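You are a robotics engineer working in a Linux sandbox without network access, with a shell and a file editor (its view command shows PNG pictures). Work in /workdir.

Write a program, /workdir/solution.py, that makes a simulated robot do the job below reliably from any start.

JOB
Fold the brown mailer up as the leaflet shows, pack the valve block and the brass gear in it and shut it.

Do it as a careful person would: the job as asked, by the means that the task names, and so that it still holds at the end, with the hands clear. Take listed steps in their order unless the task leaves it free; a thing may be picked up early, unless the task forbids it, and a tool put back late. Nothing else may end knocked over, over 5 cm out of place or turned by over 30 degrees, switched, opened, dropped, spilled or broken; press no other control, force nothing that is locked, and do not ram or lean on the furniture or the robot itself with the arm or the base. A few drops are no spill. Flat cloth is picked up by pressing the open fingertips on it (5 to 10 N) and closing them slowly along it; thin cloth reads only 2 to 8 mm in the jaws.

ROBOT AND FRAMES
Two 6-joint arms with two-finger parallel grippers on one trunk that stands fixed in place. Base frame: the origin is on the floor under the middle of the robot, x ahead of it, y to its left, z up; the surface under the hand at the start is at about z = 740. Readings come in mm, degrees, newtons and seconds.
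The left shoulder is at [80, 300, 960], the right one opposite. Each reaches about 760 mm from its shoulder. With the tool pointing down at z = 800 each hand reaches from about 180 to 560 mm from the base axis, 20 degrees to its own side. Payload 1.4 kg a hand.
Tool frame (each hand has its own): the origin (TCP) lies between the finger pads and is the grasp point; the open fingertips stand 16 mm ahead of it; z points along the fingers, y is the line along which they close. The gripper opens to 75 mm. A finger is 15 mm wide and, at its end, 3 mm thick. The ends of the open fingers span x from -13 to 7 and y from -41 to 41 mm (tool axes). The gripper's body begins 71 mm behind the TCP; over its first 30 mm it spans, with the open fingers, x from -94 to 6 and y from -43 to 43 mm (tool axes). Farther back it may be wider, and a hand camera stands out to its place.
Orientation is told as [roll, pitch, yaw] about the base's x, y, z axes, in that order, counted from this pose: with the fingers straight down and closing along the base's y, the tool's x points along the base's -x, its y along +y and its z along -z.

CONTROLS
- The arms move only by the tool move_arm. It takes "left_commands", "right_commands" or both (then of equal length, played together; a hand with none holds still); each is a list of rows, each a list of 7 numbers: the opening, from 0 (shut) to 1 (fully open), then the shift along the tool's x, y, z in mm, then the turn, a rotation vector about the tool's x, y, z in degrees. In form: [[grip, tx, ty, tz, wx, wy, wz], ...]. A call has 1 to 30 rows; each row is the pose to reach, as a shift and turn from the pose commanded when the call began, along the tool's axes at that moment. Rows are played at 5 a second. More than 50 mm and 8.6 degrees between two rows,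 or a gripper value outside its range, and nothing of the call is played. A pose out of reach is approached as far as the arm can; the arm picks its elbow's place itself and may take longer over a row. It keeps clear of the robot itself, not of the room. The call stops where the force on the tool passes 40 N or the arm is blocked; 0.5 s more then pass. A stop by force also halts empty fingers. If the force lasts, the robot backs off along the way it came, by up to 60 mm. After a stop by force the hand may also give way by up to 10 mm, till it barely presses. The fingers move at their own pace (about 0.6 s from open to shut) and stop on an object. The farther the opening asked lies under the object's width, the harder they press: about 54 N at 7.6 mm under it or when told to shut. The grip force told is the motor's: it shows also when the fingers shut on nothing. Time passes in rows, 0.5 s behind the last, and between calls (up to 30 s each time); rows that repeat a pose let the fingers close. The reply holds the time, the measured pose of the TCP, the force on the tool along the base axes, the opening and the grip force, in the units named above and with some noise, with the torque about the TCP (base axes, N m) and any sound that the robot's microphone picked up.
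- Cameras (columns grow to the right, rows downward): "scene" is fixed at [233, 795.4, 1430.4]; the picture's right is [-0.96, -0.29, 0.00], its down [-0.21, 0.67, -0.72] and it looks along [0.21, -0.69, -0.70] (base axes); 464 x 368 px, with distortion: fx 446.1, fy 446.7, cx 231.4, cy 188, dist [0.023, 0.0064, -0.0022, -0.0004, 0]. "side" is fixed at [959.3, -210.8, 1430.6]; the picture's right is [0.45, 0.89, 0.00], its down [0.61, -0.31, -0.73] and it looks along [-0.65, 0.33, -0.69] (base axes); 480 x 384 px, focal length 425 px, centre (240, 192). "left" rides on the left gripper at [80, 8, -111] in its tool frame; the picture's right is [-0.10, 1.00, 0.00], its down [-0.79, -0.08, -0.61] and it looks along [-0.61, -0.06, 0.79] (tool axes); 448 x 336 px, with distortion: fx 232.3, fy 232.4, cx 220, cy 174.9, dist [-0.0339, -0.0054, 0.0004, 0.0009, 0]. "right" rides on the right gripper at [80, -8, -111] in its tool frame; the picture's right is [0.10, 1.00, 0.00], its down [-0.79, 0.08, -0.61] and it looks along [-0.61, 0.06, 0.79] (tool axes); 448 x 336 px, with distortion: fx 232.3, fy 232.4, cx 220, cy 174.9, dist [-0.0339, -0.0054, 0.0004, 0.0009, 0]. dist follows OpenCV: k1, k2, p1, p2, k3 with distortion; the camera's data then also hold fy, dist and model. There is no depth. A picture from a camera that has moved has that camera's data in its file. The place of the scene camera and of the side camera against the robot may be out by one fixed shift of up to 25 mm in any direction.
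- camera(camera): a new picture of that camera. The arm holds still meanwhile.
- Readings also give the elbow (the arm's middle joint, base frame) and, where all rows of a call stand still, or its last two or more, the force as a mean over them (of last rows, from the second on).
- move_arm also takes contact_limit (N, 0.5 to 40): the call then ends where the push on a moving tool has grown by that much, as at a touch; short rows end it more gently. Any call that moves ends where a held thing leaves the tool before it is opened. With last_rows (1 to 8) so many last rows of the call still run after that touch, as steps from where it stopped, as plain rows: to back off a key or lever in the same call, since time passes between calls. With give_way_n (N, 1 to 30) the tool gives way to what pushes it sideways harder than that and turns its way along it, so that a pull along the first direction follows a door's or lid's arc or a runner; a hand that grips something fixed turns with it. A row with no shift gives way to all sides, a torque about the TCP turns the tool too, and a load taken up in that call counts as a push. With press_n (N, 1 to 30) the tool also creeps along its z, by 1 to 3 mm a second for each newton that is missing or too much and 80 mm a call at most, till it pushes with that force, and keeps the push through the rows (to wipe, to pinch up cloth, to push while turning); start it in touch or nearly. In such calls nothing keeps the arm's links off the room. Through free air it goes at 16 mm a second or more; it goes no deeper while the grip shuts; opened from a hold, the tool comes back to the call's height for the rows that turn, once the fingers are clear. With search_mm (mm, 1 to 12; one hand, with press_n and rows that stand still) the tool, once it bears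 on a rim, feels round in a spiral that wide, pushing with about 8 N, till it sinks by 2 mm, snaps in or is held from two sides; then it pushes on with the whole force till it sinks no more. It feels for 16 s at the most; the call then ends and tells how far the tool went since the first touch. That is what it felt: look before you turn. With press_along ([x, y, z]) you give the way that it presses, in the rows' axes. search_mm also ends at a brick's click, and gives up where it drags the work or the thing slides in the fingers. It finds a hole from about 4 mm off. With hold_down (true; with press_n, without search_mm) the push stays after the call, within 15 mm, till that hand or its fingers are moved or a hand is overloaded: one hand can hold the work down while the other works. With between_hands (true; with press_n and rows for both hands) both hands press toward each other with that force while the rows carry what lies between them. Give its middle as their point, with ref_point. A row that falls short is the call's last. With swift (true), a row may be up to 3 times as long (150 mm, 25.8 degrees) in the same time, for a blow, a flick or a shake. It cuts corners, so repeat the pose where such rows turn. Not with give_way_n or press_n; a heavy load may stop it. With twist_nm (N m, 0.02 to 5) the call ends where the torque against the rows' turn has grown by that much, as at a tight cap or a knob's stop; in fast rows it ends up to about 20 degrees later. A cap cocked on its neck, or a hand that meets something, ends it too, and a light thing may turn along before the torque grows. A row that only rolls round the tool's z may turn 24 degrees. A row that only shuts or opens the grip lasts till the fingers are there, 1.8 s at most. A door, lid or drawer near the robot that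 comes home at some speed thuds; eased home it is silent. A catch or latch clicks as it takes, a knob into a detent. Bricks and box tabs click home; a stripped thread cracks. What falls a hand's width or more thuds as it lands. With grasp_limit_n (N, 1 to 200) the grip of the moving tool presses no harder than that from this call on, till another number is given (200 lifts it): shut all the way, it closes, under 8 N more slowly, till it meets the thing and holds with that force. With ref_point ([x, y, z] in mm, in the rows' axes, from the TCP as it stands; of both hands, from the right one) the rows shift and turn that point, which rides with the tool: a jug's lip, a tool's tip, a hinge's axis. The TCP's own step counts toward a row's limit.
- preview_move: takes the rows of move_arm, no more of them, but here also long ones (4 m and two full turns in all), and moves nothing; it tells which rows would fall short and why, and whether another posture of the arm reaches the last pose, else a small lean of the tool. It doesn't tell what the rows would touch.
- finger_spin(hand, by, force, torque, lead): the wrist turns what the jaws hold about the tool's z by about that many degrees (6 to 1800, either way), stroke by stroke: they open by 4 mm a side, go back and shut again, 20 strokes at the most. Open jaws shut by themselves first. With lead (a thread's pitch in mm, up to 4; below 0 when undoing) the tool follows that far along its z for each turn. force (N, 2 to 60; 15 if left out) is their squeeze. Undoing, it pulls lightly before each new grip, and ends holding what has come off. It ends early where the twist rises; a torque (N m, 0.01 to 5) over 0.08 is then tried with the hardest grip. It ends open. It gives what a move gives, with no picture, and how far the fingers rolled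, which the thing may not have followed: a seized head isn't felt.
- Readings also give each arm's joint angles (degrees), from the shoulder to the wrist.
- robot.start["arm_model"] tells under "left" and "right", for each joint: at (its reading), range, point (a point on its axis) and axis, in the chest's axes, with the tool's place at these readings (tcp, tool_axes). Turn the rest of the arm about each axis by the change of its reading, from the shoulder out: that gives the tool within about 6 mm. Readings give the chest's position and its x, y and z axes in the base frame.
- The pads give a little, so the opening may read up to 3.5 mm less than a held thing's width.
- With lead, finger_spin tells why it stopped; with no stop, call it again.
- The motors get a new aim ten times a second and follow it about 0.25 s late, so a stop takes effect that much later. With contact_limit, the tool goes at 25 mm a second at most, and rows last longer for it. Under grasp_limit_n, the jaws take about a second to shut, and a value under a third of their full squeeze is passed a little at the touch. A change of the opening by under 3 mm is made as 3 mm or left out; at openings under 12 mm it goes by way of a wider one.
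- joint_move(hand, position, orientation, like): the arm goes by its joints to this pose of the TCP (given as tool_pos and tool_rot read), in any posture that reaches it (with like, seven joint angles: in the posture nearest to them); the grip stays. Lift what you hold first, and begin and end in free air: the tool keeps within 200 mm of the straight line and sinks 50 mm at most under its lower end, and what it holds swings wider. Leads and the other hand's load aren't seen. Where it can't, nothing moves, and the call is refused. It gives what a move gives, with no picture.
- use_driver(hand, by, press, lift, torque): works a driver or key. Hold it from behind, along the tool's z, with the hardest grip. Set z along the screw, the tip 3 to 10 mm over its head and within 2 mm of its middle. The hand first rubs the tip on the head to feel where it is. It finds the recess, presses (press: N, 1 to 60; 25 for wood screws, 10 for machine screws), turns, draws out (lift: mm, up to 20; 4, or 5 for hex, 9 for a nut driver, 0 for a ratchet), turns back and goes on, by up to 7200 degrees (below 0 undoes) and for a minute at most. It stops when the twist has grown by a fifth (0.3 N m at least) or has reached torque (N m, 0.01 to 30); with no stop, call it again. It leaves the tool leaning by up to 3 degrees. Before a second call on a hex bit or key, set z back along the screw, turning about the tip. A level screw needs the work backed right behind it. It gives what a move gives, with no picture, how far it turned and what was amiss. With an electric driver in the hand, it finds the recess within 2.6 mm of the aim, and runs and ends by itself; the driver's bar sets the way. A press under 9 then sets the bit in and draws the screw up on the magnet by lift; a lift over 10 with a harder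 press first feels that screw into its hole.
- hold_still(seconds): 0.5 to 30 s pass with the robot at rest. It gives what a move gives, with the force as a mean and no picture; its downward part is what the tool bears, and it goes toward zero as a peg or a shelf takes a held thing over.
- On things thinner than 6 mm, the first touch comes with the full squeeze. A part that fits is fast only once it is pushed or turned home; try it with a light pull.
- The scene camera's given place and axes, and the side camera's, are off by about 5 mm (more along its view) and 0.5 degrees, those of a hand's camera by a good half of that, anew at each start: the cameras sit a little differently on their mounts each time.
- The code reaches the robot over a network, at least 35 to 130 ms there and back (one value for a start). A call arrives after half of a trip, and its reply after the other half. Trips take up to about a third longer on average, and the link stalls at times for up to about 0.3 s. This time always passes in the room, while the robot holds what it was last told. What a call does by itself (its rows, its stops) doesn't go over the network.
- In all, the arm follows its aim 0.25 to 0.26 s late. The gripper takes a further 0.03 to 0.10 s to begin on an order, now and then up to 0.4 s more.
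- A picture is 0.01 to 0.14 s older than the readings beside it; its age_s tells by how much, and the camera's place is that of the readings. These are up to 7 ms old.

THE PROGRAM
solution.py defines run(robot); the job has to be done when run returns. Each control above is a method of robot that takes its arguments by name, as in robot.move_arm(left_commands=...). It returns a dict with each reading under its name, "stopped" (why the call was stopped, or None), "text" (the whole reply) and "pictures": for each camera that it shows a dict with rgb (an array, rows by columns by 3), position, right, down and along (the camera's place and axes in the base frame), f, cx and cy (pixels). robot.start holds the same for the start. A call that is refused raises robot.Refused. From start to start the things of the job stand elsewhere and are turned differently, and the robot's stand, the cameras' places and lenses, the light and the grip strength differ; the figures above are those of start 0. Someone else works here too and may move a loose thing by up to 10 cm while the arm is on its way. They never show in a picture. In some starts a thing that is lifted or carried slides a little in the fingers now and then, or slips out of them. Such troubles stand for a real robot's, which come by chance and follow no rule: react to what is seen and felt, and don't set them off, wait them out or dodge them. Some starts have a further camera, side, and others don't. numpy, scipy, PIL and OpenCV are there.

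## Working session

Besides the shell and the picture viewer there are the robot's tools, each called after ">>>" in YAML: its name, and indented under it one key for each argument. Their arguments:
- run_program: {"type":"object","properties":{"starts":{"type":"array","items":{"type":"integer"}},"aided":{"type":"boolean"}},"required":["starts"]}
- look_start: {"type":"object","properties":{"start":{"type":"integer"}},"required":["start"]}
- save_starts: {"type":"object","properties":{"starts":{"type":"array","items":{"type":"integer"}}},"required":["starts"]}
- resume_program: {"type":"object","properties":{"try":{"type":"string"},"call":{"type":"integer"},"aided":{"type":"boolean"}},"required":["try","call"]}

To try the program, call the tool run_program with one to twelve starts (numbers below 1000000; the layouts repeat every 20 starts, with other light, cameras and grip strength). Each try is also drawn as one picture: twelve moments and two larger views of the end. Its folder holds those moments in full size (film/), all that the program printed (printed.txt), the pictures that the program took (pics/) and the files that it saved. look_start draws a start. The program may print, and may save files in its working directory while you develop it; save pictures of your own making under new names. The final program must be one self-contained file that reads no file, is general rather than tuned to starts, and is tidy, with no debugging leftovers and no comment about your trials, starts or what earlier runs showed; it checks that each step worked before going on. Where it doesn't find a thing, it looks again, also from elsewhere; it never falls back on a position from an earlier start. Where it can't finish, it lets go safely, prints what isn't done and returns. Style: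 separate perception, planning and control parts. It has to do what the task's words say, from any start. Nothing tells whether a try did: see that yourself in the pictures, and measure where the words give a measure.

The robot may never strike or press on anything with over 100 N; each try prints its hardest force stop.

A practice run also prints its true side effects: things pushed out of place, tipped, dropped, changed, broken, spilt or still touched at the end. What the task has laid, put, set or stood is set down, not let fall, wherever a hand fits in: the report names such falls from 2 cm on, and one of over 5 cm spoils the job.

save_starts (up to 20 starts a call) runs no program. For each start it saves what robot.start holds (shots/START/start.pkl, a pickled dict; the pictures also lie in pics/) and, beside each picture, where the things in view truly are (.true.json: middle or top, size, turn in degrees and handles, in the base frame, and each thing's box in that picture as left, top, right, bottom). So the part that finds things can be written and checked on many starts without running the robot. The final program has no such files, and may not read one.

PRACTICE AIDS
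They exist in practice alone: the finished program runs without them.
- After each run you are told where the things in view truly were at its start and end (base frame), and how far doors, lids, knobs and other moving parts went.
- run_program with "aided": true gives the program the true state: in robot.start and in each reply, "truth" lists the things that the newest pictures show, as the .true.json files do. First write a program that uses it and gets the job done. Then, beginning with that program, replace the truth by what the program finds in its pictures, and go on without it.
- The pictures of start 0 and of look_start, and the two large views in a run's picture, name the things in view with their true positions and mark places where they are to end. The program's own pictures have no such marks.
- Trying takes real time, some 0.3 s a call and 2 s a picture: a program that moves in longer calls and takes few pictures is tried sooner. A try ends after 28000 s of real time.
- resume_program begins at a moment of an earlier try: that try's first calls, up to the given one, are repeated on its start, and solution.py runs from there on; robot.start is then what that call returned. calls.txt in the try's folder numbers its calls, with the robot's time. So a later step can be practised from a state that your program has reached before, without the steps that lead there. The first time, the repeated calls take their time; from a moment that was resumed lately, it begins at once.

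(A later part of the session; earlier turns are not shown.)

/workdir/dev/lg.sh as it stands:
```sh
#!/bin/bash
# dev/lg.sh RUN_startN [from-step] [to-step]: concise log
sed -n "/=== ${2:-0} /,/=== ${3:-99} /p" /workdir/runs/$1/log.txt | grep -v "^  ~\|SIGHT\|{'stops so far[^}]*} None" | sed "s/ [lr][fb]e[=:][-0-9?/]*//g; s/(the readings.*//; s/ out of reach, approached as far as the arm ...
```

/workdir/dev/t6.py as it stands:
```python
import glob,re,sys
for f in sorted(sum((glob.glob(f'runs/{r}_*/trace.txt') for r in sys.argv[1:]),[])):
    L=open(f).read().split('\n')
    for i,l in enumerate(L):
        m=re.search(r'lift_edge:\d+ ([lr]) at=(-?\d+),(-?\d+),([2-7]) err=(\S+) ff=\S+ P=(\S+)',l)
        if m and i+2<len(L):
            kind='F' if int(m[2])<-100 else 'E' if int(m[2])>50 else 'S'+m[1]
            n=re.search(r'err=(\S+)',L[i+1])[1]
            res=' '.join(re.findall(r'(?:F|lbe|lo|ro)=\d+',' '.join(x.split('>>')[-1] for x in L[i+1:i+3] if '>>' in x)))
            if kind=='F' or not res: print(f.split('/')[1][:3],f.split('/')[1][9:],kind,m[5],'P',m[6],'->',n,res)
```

```bash
cd /workdir && python3 dev/t6.py 126 | cut -c1-220 | head -80; grep PEEK runs/126_*/log.txt | cut -c1-200 | tail -30
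```

```text
126 80 F 7.5,1.3,2.5 P 13,-0,5 -> 7.4,1.4,2.7 F=2
126 80 F 7.4,1.4,2.7 P 14,0,3 -> 38.0,-8.6,-2.7 F=2
126 80 F 8.2,0.9,3.3 P 15,0,4 -> 19.3,-1.9,-3.6 F=70 F=63
126 82 F 8.3,2.0,3.0 P 13,1,5 -> 43.3,-10.4,3.2 F=2
126 82 F 7.8,1.6,3.6 P 14,-0,2 -> 25.3,-1.5,0.3 F=77 F=37
126 83 F 7.8,2.3,2.0 P 14,-0,4 -> 41.1,-10.2,2.5 F=2
126 83 F 8.4,2.4,3.8 P 12,2,3 -> 8.6,2.5,4.3 F=75
126 83 F 8.6,2.5,4.3 P 13,3,2 -> 23.9,-1.7,1.1 F=75 F=36
126 84 F 8.2,2.3,1.1 P 14,2,4 -> 47.9,-5.9,0.8 F=0
126 84 F 8.1,3.1,1.5 P 14,3,3 -> 8.8,3.9,1.8 F=59
126 84 F 8.8,3.9,1.8 P 12,5,2 -> 9.6,3.7,-0.3 F=59 F=27
126 85 F 8.2,0.7,4.1 P 9,2,3 -> 8.3,0.6,3.7 F=3
126 85 F 8.3,0.6,3.7 P 12,0,4 -> 42.3,-9.4,2.8 F=3
126 85 F 8.6,0.7,3.4 P 11,1,4 -> 8.5,0.9,3.2 F=77
126 85 F 8.5,0.9,3.2 P 14,0,4 -> 25.3,-2.0,1.4 F=77 F=37
126 88 F 8.5,-1.3,2.7 P 12,3,4 -> 8.9,-1.4,3.2 F=4
126 88 F 8.9,-1.4,3.2 P 13,3,4 -> 37.8,-9.2,-2.0 F=4
126 88 F 10.2,-2.1,3.0 P 13,-0,3 -> 10.5,-2.0,3.4 F=68
126 88 F 10.5,-2.0,3.4 P 14,2,3 -> 19.1,-3.5,-5.3 F=68 F=61
126 89 F 7.9,2.7,2.7 P 14,0,3 -> 7.8,2.7,2.7 F=0
126 89 F 7.8,2.7,2.7 P 13,-0,5 -> 43.6,-10.3,3.4 F=0
126 89 F 6.9,2.0,2.8 P 12,2,4 -> 7.0,2.0,3.7 F=58
126 89 F 7.0,2.0,3.7 P 11,4,3 -> 7.1,1.8,0.7 F=58 F=27
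126 90 F 8.0,0.4,1.9 P 13,2,4 -> 7.9,0.5,2.3 F=58
126 90 F 7.9,0.5,2.3 P 13,2,4 -> 8.2,0.5,0.6 F=58 F=26
126 92 F 8.8,-1.8,2.4 P 14,1,5 -> 8.7,-1.8,2.3 F=78
126 92 F 8.7,-1.8,2.3 P 14,1,4 -> 27.3,-4.4,-0.1 F=78 F=37
126 92 Sr -0.6,5.3,-0.8 P 1,3,2 -> 1.0,15.1,-2.6 
126 92 Sr -1.7,3.7,-1.3 P 1,3,3 -> 1.9,16.1,-2.6 
126 95 F 7.8,-1.1,2.2 P 14,0,5 -> 8.2,-1.4,2.6 F=3
126 95 F 8.2,-1.4,2.6 P 14,1,4 -> 45.4,-9.9,3.4 F=3
126 95 F 8.2,-1.0,2.8 P 14,-1,4 -> 30.1,-5.9,-0.2 F=82 F=39
126 97 F 7.6,1.4,3.6 P 14,1,4 -> 7.6,1.4,3.1 F=59
126 97 F 7.6,1.4,3.1 P 13,2,4 -> 8.5,1.7,0.7 F=59 F=24
126 98 F 10.1,-2.7,3.4 P 11,3,4 -> 10.1,-2.7,2.9 F=76
126 98 F 10.1,-2.7,2.9 P 12,2,4 -> 26.9,-4.2,-0.4 F=76 F=36
runs/126_start80/log.txt:#442 PEEK right valve block 0.00 [ 34.2 457.8   8. ] brass gear 0.87 [ -0.5 -30.6  11. ]
runs/126_start80/log.txt:#471 PEEK left valve block 1.01 [-0.  34.4 11. ] brass gear 0.98 [ -0.5 -30.6  11. ]
runs/126_start82/log.txt:#415 PEEK right valve block 0.00 [ 37.3 396.    8. ] brass gear 0.82 [ -1.5 -30.4  11. ]
runs/126_start82/log.txt:#444 PEEK left valve block 1.00 [-0.1 33.6 11. ] brass gear 0.99 [ -1.5 -30.4  11. ]
runs/126_start83/log.txt:#465 PEEK right valve block 0.00 [ 51.5 392.2   8. ] brass gear 0.88 [ -1.3 -28.6  11. ]
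runs/126_start83/log.txt:#494 PEEK left valve block 1.01 [ 2.3 36.4 11. ] brass gear 0.93 [ -1.3 -28.6  11. ]
runs/126_start84/log.txt:#484 PEEK right valve block 0.00 [ 51.1 394.9   8. ] brass gear 0.83 [ -2.1 -32.6  11. ]
runs/126_start84/log.txt:#513 PEEK left valve block 1.01 [ 1.6 39.4 11. ] brass gear 0.93 [ -2.1 -32.6  11. ]
runs/126_start85/log.txt:#418 PEEK right valve block 0.00 [ 74.9 410.8   8. ] brass gear 0.92 [ -1.8 -29.8  11. ]
runs/126_start85/log.txt:#469 PEEK left valve block 1.01 [-2.4 35.2 11. ] brass gear 0.94 [ -1.8 -29.8  11. ]
runs/126_start88/log.txt:#515 PEEK right valve block 0.00 [ 49.8 388.3   8. ] brass gear 0.91 [ -2.9 -33.   11. ]
runs/126_start88/log.txt:#544 PEEK left valve block 0.98 [-1.8 38.  11. ] brass gear 0.91 [ -2.9 -33.   11. ]
runs/126_start89/log.txt:#476 PEEK right valve block 0.00 [ 48.8 391.    8. ] brass gear 0.97 [ -2.2 -29.   11. ]
runs/126_start89/log.txt:#505 PEEK left valve block 1.00 [-0.2 38.  11. ] brass gear 0.95 [ -2.2 -29.   11. ]
runs/126_start90/log.txt:#438 PEEK right valve block 0.00 [ 51.1 398.8   8. ] brass gear 0.00 [  47.1 -391.2    8. ]
runs/126_start90/log.txt:#443 PEEK left valve block 0.00 [ 51.1 398.8   8. ] brass gear 0.01 [  47.1 -391.2    8. ]
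runs/126_start90/log.txt:#474 PEEK right valve block 0.00 [ 51.1 398.8   8. ] brass gear 0.91 [ -3.5 -32.   11. ]
runs/126_start90/log.txt:#503 PEEK left valve block 0.00 [ 29.9 331.9   8. ] brass gear 0.97 [ -3.5 -32.   11. ]
runs/126_start90/log.txt:#508 PEEK right valve block 0.00 [ 29.9 331.9   8. ] brass gear 0.88 [ -3.5 -32.   11. ]
runs/126_start90/log.txt:#537 PEEK left valve block 1.00 [-0.3 34.  11. ] brass gear 0.95 [ -3.5 -32.   11. ]
runs/126_start92/log.txt:#476 PEEK right valve block 0.00 [ 32.3 393.9   8. ] brass gear 0.96 [ -3.5 -32.4  11. ]
runs/126_start92/log.txt:#505 PEEK left valve block 1.00 [-2.1 35.6 11. ] brass gear 0.98 [ -3.5 -32.4  11. ]
runs/126_start95/log.txt:#461 PEEK right valve block 0.00 [-71.4 390.7   8. ] brass gear 0.82 [ -2.6 -30.7  11. ]
runs/126_start95/log.txt:#512 PEEK left valve block 1.00 [-1.4 37.4 11. ] brass gear 0.96 [ -2.6 -30.7  11. ]
runs/126_start97/log.txt:#420 PEEK right valve block 0.00 [ 40.9 393.    8. ] brass gear 0.84 [ -1.9 -33.4  11. ]
runs/126_start97/log.txt:#449 PEEK left valve block 1.00 [-1.6 37.6 11. ] brass gear 0.95 [ -1.9 -33.4  11. ]
runs/126_start98/log.txt:#413 PEEK right valve block 0.00 [ 93.6 475.7   8. ] brass gear 1.01 [ -5.6 -32.   11. ]
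runs/126_start98/log.txt:#442 PEEK left valve block 1.00 [-3.1 38.  11. ] brass gear 0.94 [ -5.6 -32.   11. ]
```

```bash
cd /workdir && dev/lg.sh 126_start80 3 4 | cut -c1-220 | head -80; wc -l src/*
```

```text
=== 3 front wall call 122 t=227
#135 t=251 SEE4 366.3 -1.7 y0.3 t0 B=40? | err [ 0.1 -0.1  0.1]  0.60 1s 
  #141 EXTRA act:2076>lift_edge:1558 {'left hand': 'row 9 (row 9: the arm would meet the other arm; short by 7.0 mm and 1.0 degrees)'} None
PRINT raising the front wall: left hand: row 9 (row 9: the arm would meet the other arm; short by 7.0 mm and 1.0 degrees)
  #144 EXTRA back_off:1526>edge_away:1511 {'left hand': 'row 4 (row 4: the arm would meet the other arm; short by 18.0 mm and 0.0 degrees)'} None
  #145 EXTRA back_off:1526>edge_away:1511 {'left hand': 'row 2 (row 2: the arm would meet the other arm; short by 15.0 mm and 0.0 degrees)'} None
#163 t=302 SEE5 364.2 -0.6 y0.1 t0 F=2? B=38? | err [-0.3 -0.1  0. ]  0.59 6s 
  #168 EXTRA act:2076>lift_edge:1558 {'left hand': 'row 9 (row 9: the arm would meet the other arm; short by 5.0 mm and 1.0 degrees)'} None
PRINT raising the front wall: left hand: row 9 (row 9: the arm would meet the other arm; short by 5.0 mm and 1.0 degrees)
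  #171 EXTRA back_off:1526>edge_away:1511 {'left hand': 'row 4 (row 4: the arm would meet the other arm; short by 15.0 mm and 0.0 degrees)'} None
  #172 EXTRA back_off:1526>edge_away:1511 {'left hand': 'row 2 (row 2: the arm would meet the other arm; short by 20.0 mm and 0.0 degrees)'} None
#190 t=353 SEE6 362.6 1.0 y-0.2 t0 F=33? B=37? | err [-0.2 -0.2  0.1]  0.61 6s 
#211 t=393 SEE7 362.4 1.6 y-0.3 t0 F=89 B=37 | err [-1.4  0.8 -0.2]  0.68 4s 
=== 4 back wall upright call 214 t=398
   112 src/a_geometry.py
   227 src/b_models.py
   444 src/c_perception.py
   481 src/d_planning.py
   514 src/e_control.py
   438 src/f_job.py
  2216 total
```

```bash
cd /workdir && cat src/f_job.py
```

```text
# ======================================================================
# The job: each step is tried, looked at, and tried again if need be
# ======================================================================

ITEMS = (BLOCK, GEAR)


class Unfinished(Exception):
    """A step could not be done."""


class Job(Worker):

    def __init__(self, body):
        super().__init__(body)
        self.expected, self.expected_frame = {}, None
        self.bent = set()  # creases that have been worked on
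        self.views = []  # the newest pictures
        self.sights = {}  # name -> how that item was last seen
        self.brought = {}  # name -> the hand that last carried that item toward the box

    @property
    def angles(self):
        return self.mailer.angles

    # ---- looking

    def look_from(self, hands, posts):
        views = []
        for way in posts:
            self.post(hands, way, way)
            views += [self.body.look(hand) for hand in hands]
        self.rest(*hands)
        return views

    def survey(self):
        """Finds the flat blank, calibrates both arms against it and measures the table."""
        for _ in range(3):
            self.rest(*HANDS)
            views = self.look_from(HANDS, LOOKOUTS + SEARCH[:1])
            for hand in HANDS:
                views += self.look_from([hand], SURVEY)
            for hand in HANDS:
                self.body[hand].card_colour = card_colour([view for view in views if view.hand == hand])
            for view in views:
                view.balance(self.body[view.hand].card_colour)
            frame, fit = find_blank(views)
            if fit < 0.3:
                continue
            sightings = [sighting for sighting in (Sighting(view, frame) for view in views) if sighting.good]
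            if len(sightings) < 10:
                continue
            calibrations, frame, sightings = calibrate({hand: self.body[hand].calibration for hand in HANDS}, frame, sightings)
            if min(sum(s.view.hand == hand for s in sightings) for hand in HANDS) < 5:
                continue
            for hand in HANDS:
                self.body[hand].calibration = calibrations[hand]
            for view in views:
                view.pose = calibrations[view.hand].camera(view.joints, view.reported)
            self.body.table, self.mailer, self.views = Table(views, frame), Mailer(frame), views
            return
        raise Unfinished("the flat mailer was not found")

    def expect(self, angles):
        self.expected.update(angles)
        self.bent.update(angles)

    def see(self):
        """Looks at the mailer with the free hands; if it is not as expected, with both hands and from all round."""
        for widely, enough in ((False, 0.4), (True, 0.33), (True, 0.25)):
            with self.recovering("looking at the mailer"):
                if widely:
                    self.free_hands()
                self.views = self.look_from(self.idle, LOOKOUTS + SEARCH if widely else LOOKOUTS)
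                seen, agreement = self.recognise(widely)
                if agreement > enough:
                    self.mailer, self.expected, self.expected_frame = seen, {}, None
                    return
        raise Unfinished("the mailer was lost from sight")

    def recognise(self, widely):
        """The mailer as the newest pictures show it, and how well they agree with that."""
        tracker = Tracker(self.views)
        hoped = Mailer(self.mailer.frame if self.expected_frame is None else self.expected_frame, {**self.angles, **self.expected})
        guesses, loose = [hoped, self.mailer], list(self.expected)
        if not self.holds:
            guesses += [Mailer(guess.frame, guess.angles, True) for guess in guesses if 12 < guess.angles["back"] < 65]
        spread = {name: 6.0 if name in self.bent else 1.0 for name in CREASES}
        if widely:
            guesses = [tracker.fit(guesses + [tracker.relocated(hoped)], loose, spread)]
            loose = [name for name in CREASES if name in self.bent]
        seen = tracker.fit(guesses, loose, spread)
        return seen, tracker.agreement(seen)

    # ---- trying

    @contextmanager
    def recovering(self, what):
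        """A trouble ends what is being done; it is told, and the hands draw back."""
        try:
            yield
        except Trouble as trouble:
            print(f"{what}: {trouble}")
            self.back_off()

    def attempt(self, what, done, act, tries=3, passable=None):
        """Acts and looks till a step is done; when the tries are used up, a passable result will do."""
        for _ in range(tries):
            with self.recovering(what):
                if self.mailer.tipped:
                    self.hold("right", HOLD_TO_RIGHT)
                elif done():
                    return
                else:
                    act()
                self.rest(*self.idle)
            self.see()
        if not (passable or done)():
            raise Unfinished(what)

    def fold(self, what, crease, act, good, passable, tries=3):
        """Works on a crease till it rests beyond an angle."""
        self.attempt(what, lambda: self.angles[crease] > good, act, tries, lambda: self.angles[crease] > passable)

    # ---- items

    def best_sight(self, item, views):
        """Shaded card has the colour of brass, so the folded mailer is left out of the pictures."""
        for view in views:
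            view.hide(self.mailer.outlines().values() if self.bent else [], 2)
        return find_item(views, item, self.body.table)

    def search(self, item):
        """Where an item rests, roughly."""
        best = self.sights.get(item.name, Sight())
        for posts in ([], SEARCH[:2], SEARCH[2:] + LOOKOUTS):
            if best.fit < 0.7:
                self.views = self.look_from(HANDS, posts) if posts else self.views
                best = max(best, self.best_sight(item, self.views), key=lambda sight: sight.fit)
        if best.fit < 0.3:
            raise Trouble(f"the {item.name} was not found")
        self.sights[item.name] = best
        return best

    def first_reachable(self, options):
        return next((grasp for grasp in options if grasp.reachable(self.body[grasp.hand].model, self.body.table, self.mailer)), None)

    def approach(self, item):
        """Brings a hand over an item and looks at it from there; tells its stance and how to take it."""
        known = self.search(item)
        self.views, self.sights[item.name] = [], Sight()
        hand, skip = "left" if known.frame[1, 3] > 0 else "right", 0
        for _ in range(5):
            grasp = self.first_reachable(grasps(hand, known.item, known.frame))
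            if grasp is None:
                raise Trouble(f"the {item.name} is out of reach")
            hover = withdrawn(grasp._replace(tilt=grasp.tilt - 15 * skip).way(OPENING), HOVER)
            self.body.move(hand, hover, hover, **BRISK)
            seen = self.best_sight(item, [self.body.look(hand)])
            if seen.fit > 0.4:
                moved = inverse(known.frame) @ seen.frame
                turned = 0 if seen.item.round else wrap(yaw_of(moved), 180)
                alike = seen.item.height == known.item.height and np.linalg.norm(moved[:2, 3]) < 15 and abs(turned) < 8
                if alike and seen.fit > 0.68 and not skip:
                    return seen.item, grasp._replace(frame=on_table(*seen.frame[:2, 3], yaw_of(grasp.frame) + turned, TABLE))
                known = seen
            elif skip:
                break
            skip = int(seen.fit <= 0.4)
        raise Trouble(f"the {item.name} is not where it was")

    def reach_for(self, item):
        """Brings the open fingers down on either side of an item, making sure on the way that it is still there."""
        stance, grasp = self.approach(item)
        if stance.standing:
            self.lay_down(stance, grasp)
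            raise Trouble(f"the {item.name} stood on edge and had to be laid down first")
        hand, way = grasp.hand, grasp.way(min(item.width + 28, OPENING))
        for stage, pace in ((withdrawn(way, 35), dict(step=25)), (way, dict(step=6, contact_limit=18))):
            self.body.move(hand, stage, stage, **pace)
            seen = self.best_sight(item, [self.body.look(hand)])
            if seen.fit > 0.5 and np.linalg.norm((seen.frame - grasp.frame)[:2, 3]) > 8:
                raise Trouble(f"the {item.name} has been moved")
        if self.body[hand].lag[2] < -7:
            raise Trouble(f"a finger came down on the {item.name}")
        return grasp

    def set_aside(self, item, grasp, goal):
        frames = parking_places(grasp.hand, item, self.body.table, self.mailer.frame, goal)
        parking = self.first_reachable(grasp._replace(frame=frame) for frame in frames)
        if parking is None:
            raise Trouble(f"there is no room for the {item.name}")
        self.put_aside(item, grasp, parking)
        self.rest(grasp.hand)

    def make_room(self):
        """Items that lie where the blank or the hands will pass are set aside."""
        surveyed, goal = self.views, on_table(np.mean(span_for_back(self.body.table)), 0, 0, TABLE)
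        for item in ITEMS:
            self.views = surveyed
            for _ in range(8):
                with self.recovering(f"setting the {item.name} aside"):
                    if out_of_the_way(item, self.search(item).frame, self.mailer.frame, goal):
                        break
                    self.set_aside(item, self.reach_for(item), goal)
                self.views = []
            else:
                raise Unfinished(f"the {item.name} could not be set aside")

    def look_into_box(self, hand):
        self.centre()
        self.travel(hand, *OVER_BOX, OVER_BOX[-1])
        view = self.body.look(hand)
        self.travel(hand, OVER_BOX[0])
        self.rest(hand)
        return view

    def crowded_side(self, item):
        """The side of the box that an item rests close to, if any; one that is not seen may stand against the wall where it was lost."""
        try:
            aside = apply(inverse(self.mailer.frame), self.search(item).frame[:3, 3])[1]
        except Trouble:
            return self.brought.get(item.name)
        return None if abs(aside) > HALF_WIDTH + item.radius + 45 else "left" if aside > 0 else "right"

    def pack(self, item):
        """An item that rests close to the box, or can only be taken awkwardly, is first set aside."""
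        def act():
            self.centre()
            crowded = self.crowded_side(item)
            if crowded:
                self.slide_box(OTHER[crowded], self.mailer.frame @ pose(-75 * SIDE[crowded] * Y))
                self.free_hands()
            grasp = self.reach_for(item)
            if grasp.tilt == PACKING_TILT and not grasp.lean and not crowded:
                self.brought[item.name] = grasp.hand
                self.put_in(item, grasp)
            else:
                self.set_aside(item, grasp, self.mailer.frame)
                self.brought.pop(item.name, None)

        def done():
            hands = sorted(HANDS, key=lambda hand: -SIDE[hand] * item.spot[1])
            shares = (share_in_box(self.look_into_box(hand), item, self.mailer.frame) for hand in hands)
            return item.name in self.brought and any(share > 0.2 for share in shares)

        self.attempt(f"packing the {item.name}", done, act, 8)

    # ---- folding

    def centre(self, span=WORK_SPAN):
        """Slides the mailer in front of the robot, squared to it; not for a trifle if it is held or its lid is in the way."""
        def within(leeway):
            frame = self.mailer.frame
            off = np.abs([frame[0, 3] - np.mean(span), frame[1, 3], yaw_of(frame)])
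            return (off < leeway * np.array([np.ptp(span) / 2, 15, 2.5])).all()

        def act():
            self.free_hands()
            yaw = yaw_of(self.mailer.frame)
            self.expected_frame = on_table(np.mean(span), 0, yaw - np.clip(yaw, -45, 45), TABLE)
            if self.angles["front"] > 65:
                self.slide_box("left", self.expected_frame)
            else:
                self.slide_blank(self.expected_frame)

        def done():
            return within(3 if self.angles["lid"] > 15 else 2 if self.holds else 1)

        self.attempt("sliding the mailer into reach", done, act, 7, lambda: within(2))

    def start_back_wall(self):
        """Raises the back wall, with the lid on it, far enough that a finger can get under the lid."""
        def act():
            self.centre(span_for_back(self.body.table))
            self.hold("right", HOLD_FOR_BACK)
            if self.angles["back"] > 15:
                self.expect({"back": 40, "lid": 0})
                self.push_lid("left", 90)
            elif self.angles["left back ear"] > 20:
                self.expect({"back": 22, "left back ear": min(self.angles["left back ear"], 60)})
                self.lift_by_ear("left")
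            else:
                self.expect({"left back ear": 27})
                self.lift_edge("left", BACK_EAR, 58)

        self.fold("raising the back wall", "back", act, 35, 28, 10)

    def raise_front_wall(self):
        def act():
            self.centre(span_for_front(self.body.table))
            self.hold("right", HOLD_FOR_FRONT)
            if self.angles["front"] > 18:
                self.expect({"front": 90, "left front ear": -38, "right front ear": -38})
                self.push_front_wall("left")
            else:
                self.expect({"front": 30})
                self.lift_edge("left", FRONT, 55)

        self.fold("raising the front wall", "front", act, 76, 68, 10)

    def finish_back_wall(self):
        """An ear that is bent far in meets the side wall soon after the back wall has passed upright."""
        def act():
            self.centre(span_for_lid(self.body.table))
            self.hold("right", HOLD_OUTSIDE)
            self.expect({"back": 55, "lid": 0})
            self.push_lid("left", 118 if self.angles["left back ear"] < 37 else 98)

        self.fold("raising the back wall", "back", act, 44, 38)

    def fold_ears(self, hand):
        def act(wall):
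            self.centre()
            self.hold(OTHER[hand], HOLD_ASIDE)
            self.expect({f"{hand} {wall} ear": 88, wall: self.angles[wall] - 12})
            self.fold_ear(hand, wall)

        for wall in ("back", "front"):
            self.fold(f"folding the {hand} {wall} ear in", f"{hand} {wall} ear", lambda: act(wall), 68, 55, 4)

    def square_front_wall(self):
        def act():
            self.centre()
            self.hold("left", HOLD_ASIDE)
            self.expect({"front": 90})
            self.nudge_front_wall("right")

        self.fold("standing the front wall upright", "front", act, 85, 80)

    def lock_side(self, hand):
        """The left side is rolled while the right hand holds the back wall up; the left side then serves to hold the box."""
        parts = [f"{hand} {part}" for part in SIDE_PARTS]
        sprung = {**dict.fromkeys(parts, 50), "back": max(self.angles["back"], 55)}
        locked = dict.fromkeys(sprung, 90)

        def rolled():
            outer, rim, inner = (self.angles[part] for part in parts)
            return outer > 80 and rim + inner > 150

        def lift():
            if hand == "left":
                self.hold("right", HOLD_ASIDE)
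            self.expect(dict(zip(parts, (10, 10))))
            self.lift_edge(hand, SIDE_WALL, 48)

        def roll():
            if hand == "left":
                self.free_hands()
                self.hold_back_wall("right")
            self.roll_side(hand)

        def act():
            self.centre()
            if hand == "right":
                self.hold_side("left")
            if self.mailer.height(f"{hand} inner") < 22:
                return lift()
            self.expect(sprung)
            if rolled():
                self.travel(hand, on_rim(34, 70), on_rim(34, 6))
            else:
                roll()
            self.mailer = self.mailer.folded(locked)
            for _ in range(3):
                self.seat_side(hand)
                if self.body.clicked:
                    self.expect(locked)
                    break
            self.travel(hand, on_rim(24, 70))
            self.free_hands()

        self.body.clicked = False
        self.attempt(f"locking the {hand} side", lambda: rolled() and self.body.clicked, act, 6, rolled)
        fixed = parts + [f"{hand} {wall} ear" for wall in ("back", "front")]
        self.mailer, self.bent = self.mailer.folded(dict.fromkeys(fixed, 90)), self.bent - set(fixed)

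    def fold_wing_in(self, hand):
        def act():
            self.centre()
            self.free_hands()
            self.hold_front_wall(OTHER[hand])
            self.expect({f"{hand} wing": 90})
            self.fold_wing(hand)
            self.rest(hand)
            self.free_hands()

        self.fold(f"folding the {hand} wing", f"{hand} wing", act, 80, 72, 4)

    def shut(self):
        def act():
            self.centre()
            if self.angles["lid"] > 15:
                self.expect({"lid": 90, "tuck": 88})
                self.shut_lid("left")
            elif self.angles["tuck"] > 42:
                self.expect({"lid": 26, "tuck": 82})
                self.crease_lid("left")
            else:
                self.expect({"lid": 0, "tuck": 55})
                self.bend_tuck("left")

        self.fold("shutting the lid", "lid", act, 84, 84, 8)

    def steps(self):
        """What has to be done, in its order."""
        return [("finding the mailer", self.survey),
                ("making room", self.make_room),
                ("back wall", self.start_back_wall),
                ("front wall", self.raise_front_wall),
                ("back wall upright", self.finish_back_wall),
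                ("left ears", lambda: self.fold_ears("left")),
                ("right ears", lambda: self.fold_ears("right")),
                ("front wall upright", self.square_front_wall),
                ("left side", lambda: self.lock_side("left")),
                ("right side", lambda: self.lock_side("right")),
                ("gear", lambda: self.pack(GEAR)),
                ("valve block", lambda: self.pack(BLOCK)),
                ("left wing", lambda: self.fold_wing_in("left")),
                ("right wing", lambda: self.fold_wing_in("right")),
                ("lid", self.shut)]


def run(robot):
    job = Job(Body(robot))
    steps = job.steps()
    try:
        while steps:
            steps[0][1]()
            with job.recovering("letting go"):
                job.free_hands()
            steps.pop(0)
    except (Unfinished, Trouble) as trouble:
        print(f"Stopped at: {trouble}. Not done: {', '.join(name for name, _ in steps)}.")
        try:
            job.back_off()
        except Trouble as further:
            print(f"The hands could not be drawn back: {further}")
```

```bash
cd /workdir && sed -n 1,260p src/d_planning.py
```

```text
# ======================================================================
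# Planning: tool poses for the left hand in the mailer's frame; the right hand mirrors them
# ======================================================================

MIRROR = np.diag([1.0, -1.0, 1.0, 1.0])


def attitude(lean, swing=0.0, spin=0.0):
    """The hand leans outward by lean, that lean is swung toward the robot, and the hand spins about its fingers."""
    return turn(Z, swing) @ turn(X, -lean) @ from_rpy(0, 0, spin)


class Way(NamedTuple):
    """A way point: the tool's pose, the opening, and the force with which a point of the tool pushes."""
    pose: np.ndarray
    opening: float
    force: np.ndarray = np.zeros(3)
    point: np.ndarray = TIP

    def shifted(self, shift):
        return self._replace(pose=pose(shift) @ self.pose)

    def pushing(self, force):
        return self._replace(force=np.array(force, float))

    def toward(self, other, share):
        rot = between(self.pose, other.pose, share)[:3, :3]
        opening, force, point, place = (a + share * (b - a) for a, b in zip(
            (*self[1:], apply(self.pose, self.point)), (*other[1:], apply(other.pose, other.point))))
        return Way(pose(place - rot @ point, rot), opening, force, point)


def fingertip_at(place, rot, opening=0.0, finger=1):
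    """The way point that puts the inner edge of one fingertip at a place."""
    point = TIP + finger * opening / 2 * Y
    return Way(pose(np.array(place, float) - rot @ point, rot), opening, point=point)


def placed(hand, frame, path):
    """A path planned for the left hand, for this hand in the base frame."""
    flip = np.eye(4) if hand == "left" else MIRROR
    return [Way(frame @ flip @ way.pose @ flip, way.opening, (frame @ flip)[:3, :3] @ way.force, apply(flip, way.point))
            for way in path]


def unplaced(hand, frame, way):
    """The reverse of placed, for one way point."""
    flip = np.eye(4) if hand == "left" else MIRROR
    return placed(hand, flip @ inverse(frame) @ flip, [way])[0]


def withdrawn(way, distance):
    """A way point drawn back along the fingers."""
    return way.shifted(-distance * way.pose[:3, 2])


CREASE_MOMENT = 1.95  # N mm for each mm of a crease's length
ABOVE_TABLE = 2.0


def finger_attitude(heading, tilt, lean):
    """The fingers close along a heading; the hand leans along it, and tilts across it to its camera's side."""
    return turn(Z, heading) @ turn(X, -lean) @ turn(Y, -tilt) @ from_rpy(0, 0, 0)


class Flap(NamedTuple):
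    """A flap that lies flat and is lifted by its edge with the inner face of one open finger."""
    hinge: np.ndarray
    outward: np.ndarray
    length: float
    moment: float
    thrust: float
    rot: np.ndarray
    finger: int
    opening: float = OPENING

    def way(self, reach, height, push=(0, 0), across=0.0, rot=None, opening=None):
        place = self.hinge + reach * self.outward + height * Z + across * Y
        way = fingertip_at(place, self.rot if rot is None else rot, self.opening if opening is None else opening, self.finger)
        return way.pushing(push[0] * self.outward + push[1] * Z)

    def catching(self):
        """Down on the table beside the edge; the finger then eases off and rises slowly, so that it slides against the edge."""
        beside, thrust = self.length + 6, min(self.thrust, 9)
        path = [self.way(beside, 10), self.way(beside, ABOVE_TABLE - 4, (0, -5))]
        path += [self.way(self.length, ABOVE_TABLE - 4 * share, (-thrust, -5 * share)) for share in np.linspace(1, 0, 10)]
        return path + [self.on_edge(np.degrees(rise / self.length)) for rise in np.linspace(0, 5, 11)]

    def on_edge(self, angle, share=1.0):
        """The fingertip bears on the edge, along the flap; friction carries the flap."""
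        along = share * min(self.thrust, np.interp(angle, (20, 45), (14, 10.5)))
        across = share * min(1, angle / 13) * self.moment / self.length
        push = -along * cos(angle) - across * sin(angle), across * cos(angle) - along * sin(angle)
        return self.way(self.length * cos(angle), ABOVE_TABLE + self.length * sin(angle), push)

    def on_pad(self, angle, **more):
        """The edge of the raised flap lies against the finger's pad."""
        across = self.moment / self.length
        along = np.interp(angle, (25, 60), (1.2, 0)) * across
        push = -along * cos(angle) - across * sin(angle), across * cos(angle) - along * sin(angle)
        return self.way(self.length * cos(angle) + CARD / 2 * sin(angle), self.length * sin(angle) - 16, push, **more)

    def on_face(self, angle, lever, moment, **more):
        force = moment / lever
        return self.way(lever * cos(angle) + CARD / 2 * sin(angle), CARD / 2 * (1 - cos(angle)) + lever * sin(angle),
                        (-force * sin(angle), force * cos(angle)), **more)


WALL_MOMENT = CREASE_MOMENT * 2 * EAR_HINGE
FRONT = Flap(np.array([-HALF_DEPTH, 28, 0]), -X, WALL, WALL_MOMENT, 14, finger_attitude(-90, -2, -7), -1, 52)
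BACK_EAR = Flap(np.array([83, EAR_HINGE, 0]), Y, EAR, CREASE_MOMENT * 58, 6.5, finger_attitude(0, 8, 6), 1)
SIDE_WALL = Flap(np.array([0, HALF_WIDTH, 0]), Y, 129.8, CREASE_MOMENT * 115, 5, finger_attitude(0, 25, 5), 1)


def holding(u, v, tilt=35.0, back=8.0):
    """Shut fingertips on the card; the hand is narrow along u."""
    return fingertip_at((u, v, CARD + 5 * sin(tilt) + 3 * sin(back)), finger_attitude(-90, tilt, -back))


class Hold(NamedTuple):
    """Shut fingertips press on the card; the hand comes in from a way point."""
    way: Way
    force: float
    back: float = 90.0
    aside: tuple = (0, 0, 0)

    @property
    def entry(self):
        return withdrawn(self.way, self.back).shifted(self.aside)


HOLD_FOR_BACK = Hold(holding(15, 15, 35, 19), 16)
HOLD_FOR_FRONT = Hold(holding(36, 0, 37, -20), 16, 90, (-30, 0, 20))
HOLD_ASIDE = Hold(fingertip_at((0, 42, CARD + 2.5), finger_attitude(0, 18, 14)), 14, 120, (0, 30, 0))
HOLD_TO_RIGHT = Hold(holding(15, 140, 25, 0), 4)
HOLD_OUTSIDE = Hold(fingertip_at((15, 151, CARD + 2.5), finger_attitude(0, 10, 26)), 16)


def _posts(*posts, opening=0.0):
    return [Way(pose(place, finger_attitude(*angles)), opening) for place, angles in posts]


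STATION = pose((370, 0, TABLE))  # the frame of the poses that don't depend on where the mailer lies
REST, *LOOKOUTS = _posts(((-60, 300, 200), (-45, 10, 0)), ((15, 220, 215), (-26, 7, 0)), ((-40, 260, 205), (-122, 8, 11)))
SURVEY = _posts(((-25, 205, 130), (-100, 25, -35)), ((55, 0, 120), (-90, 10, 5)), ((15, 140, 130), (-40, 40, 60)),
                ((-50, 40, 175), (55, -10, 50)), ((-65, 30, 155), (40, 30, 5)), ((45, 95, 100), (45, 35, -5)),
                ((40, 75, 135), (55, -20, -5)))
SEARCH = _posts(((30, 370, 215), (0, 10, 0)), ((110, 340, 200), (5, 28, 0)), ((-60, 380, 220), (0, -8, 0)),
                ((100, 170, 210), (-10, 22, 0)))
OVER_BOX = _posts(((-40, 150, 150), (-80, 5, 0)), ((-14, 22, 105), (-90, -7, 0)), opening=OPENING)  # in the mailer's frame
SHELF_FRONT, SHELF_TOP = 175.0, 865.0


def intrusion(way, table):
    """How far a hand would reach into the robot's own shelf, or past the free top of the table, where the leaflet leans."""
    x, y, z = apply(way.pose, np.vstack(hand_parts(way.opening) + [CAMERA_STICK])).T
    depth = np.minimum(SHELF_FRONT - x, SHELF_TOP - z)
    if table:
        depth = np.maximum(depth, np.minimum(x - 0.4 * (z - TABLE) - table.far, 320 - np.abs(y)))
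    return depth.max()


def feasible(arm, table, path):
    """Whether an arm reaches these way points with room to spare."""
    joints = arm.middle
    for way in path:
        joints, miss = arm.solve(way.pose, joints)
        if miss > 0.5 or np.abs(joints[:, None] - arm.range).min() < 4 or intrusion(way, table) > -6:
            return False
        if np.linalg.norm(arm.chain(joints)[1][3] - arm.points[1]) > arm.stretch - 8:
            return False
    return True


def clear_of(mailer, way):
    """Whether a hand keeps off the borders of the mailer's raised panels."""
    borders = edge_points(mailer.stacked())
    borders = apply(inverse(way.pose), borders[borders[:, 2] > TABLE + 10])
    return not any(((borders > part.min(0) - 6) & (borders < part.max(0) + 6)).all(1).any()
                   for part in hand_parts(way.opening) + [CAMERA_STICK])


WORK_SPAN = (369.0, 391.0)  # the mailer's distance at which the hands have room and reach


def span_for_back(table):
    """Where the flat blank has room between the robot and the leaflet."""
    farthest = min(table.far - 303, 350)
    return max(farthest - 30, min(farthest - 16, 268)), farthest


def span_for_front(table):
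    """Where the front wall's edge stands out over the table's edge, or else leaves room for a finger on the table."""
    if table.near > 260:
        return 348, min(table.near + 106, 376)
    nearest = max(348, table.near + 130)
    return nearest, nearest + 28


def span_for_lid(table):
    """Where a hand gets in between the half raised lid and the leaflet."""
    farthest = min(table.far - 280, 370)
    return farthest - 22, farthest


class Purchase(NamedTuple):
    """Where shut fingertips bear on the blank's rim to slide it: they come down at the mouth and move in to the seat."""
    mouth: tuple
    seat: tuple
    attitudes: tuple


NOTCH = Purchase((128, 125), (121, 101), ((-90, 16, 0), (-90, 16, -10), (-65, 20, -18), (-45, 25, -25)))
BETWEEN_TABS = Purchase((0, 246), (0, 225), ((-90, -6, 0), (-90, 0, 0), (-45, 0, 0)))


def sliding(hand, arm, table, purchase, start, goal):
    """The path that takes the blank from one frame to another. The fingers lean ahead, so that their tips brush the table lightly."""
    mouth, seat = (np.array([u, SIDE[hand] * v, -3.5]) for u, v in purchase[:2])
    line = [apply(between(start, goal, share), seat) for share in (0, 0.25, 0.5, 0.75, 1)]
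    places = [apply(start, mouth) + height * Z for height in (90, 22, 10, 0)] + line + [line[-1] + height * Z for height in (1, 2, 3, 4, 5)]
    places += [apply(goal, 0.3 * seat + 0.7 * mouth) + height * Z for height in (6, 12, 90)]
    if not all(table.bears(place, 8) for place in places):
        return None
    for ahead, angles in product((15, 7, 0), purchase.attitudes):
        upright = placed(hand, np.eye(4), [Way(pose(rot=finger_attitude(*angles)), 0)])[0].pose[:3, :3]
        rot = turn(unit(np.cross(Z, line[-1] - line[0])), ahead) @ upright
        path = [fingertip_at(place + np.abs(rot[2, :2]) @ (5.5, 3) * Z, rot) for place in places]
        if feasible(arm, table, path):
            return path
    return None


class Grasp(NamedTuple):
    """The fingers reach down the sides of an item; they close along y of the frame."""
    hand: str
    frame: np.ndarray
    tilt: float
    lean: float

    def way(self, opening, height=0.0):
        place = 2 * self.tilt / PACKING_TILT, 0, 5.5 + height + max(opening, 36) / 2 * abs(sin(self.lean))
        return placed(self.hand, self.frame, [fingertip_at(place, finger_attitude(0, self.tilt, self.lean), opening, 0)])[0]

    def reachable(self, arm, table, mailer):
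        path = [withdrawn(self.way(OPENING), back) for back in (HOVER, 100, 80, 60, 30, 0)] + [self.way(0, 25)]
        return all(clear_of(mailer, way) for way in path) and feasible(arm, table, path)


PACKING_TILT, HOVER = 35.0, 120.0
CLEARING = 355.0  # how far to either side the hands pass low over the table while they fold


def grasps(hand, item, frame):
    """Ways to take an item, the best first."""
    turns = np.arange(-120, 76, 15) if item.round else wrap(SIDE[hand] * yaw_of(frame) + np.array([0, 180]))
    options = [(abs(heading + 10) / 60 + abs(tilt - PACKING_TILT) / 4 + abs(lean) / 3, heading, tilt, lean)
               for heading in turns if -140 < heading < 95 for tilt in (PACKING_TILT, 45, 20, 5) for lean in (0, -7, 7, -13, 13)]
    return [Grasp(hand, on_table(*frame[:2, 3], SIDE[hand] * heading, TABLE), tilt, lean) for _, heading, tilt, lean in sorted(options)]
```

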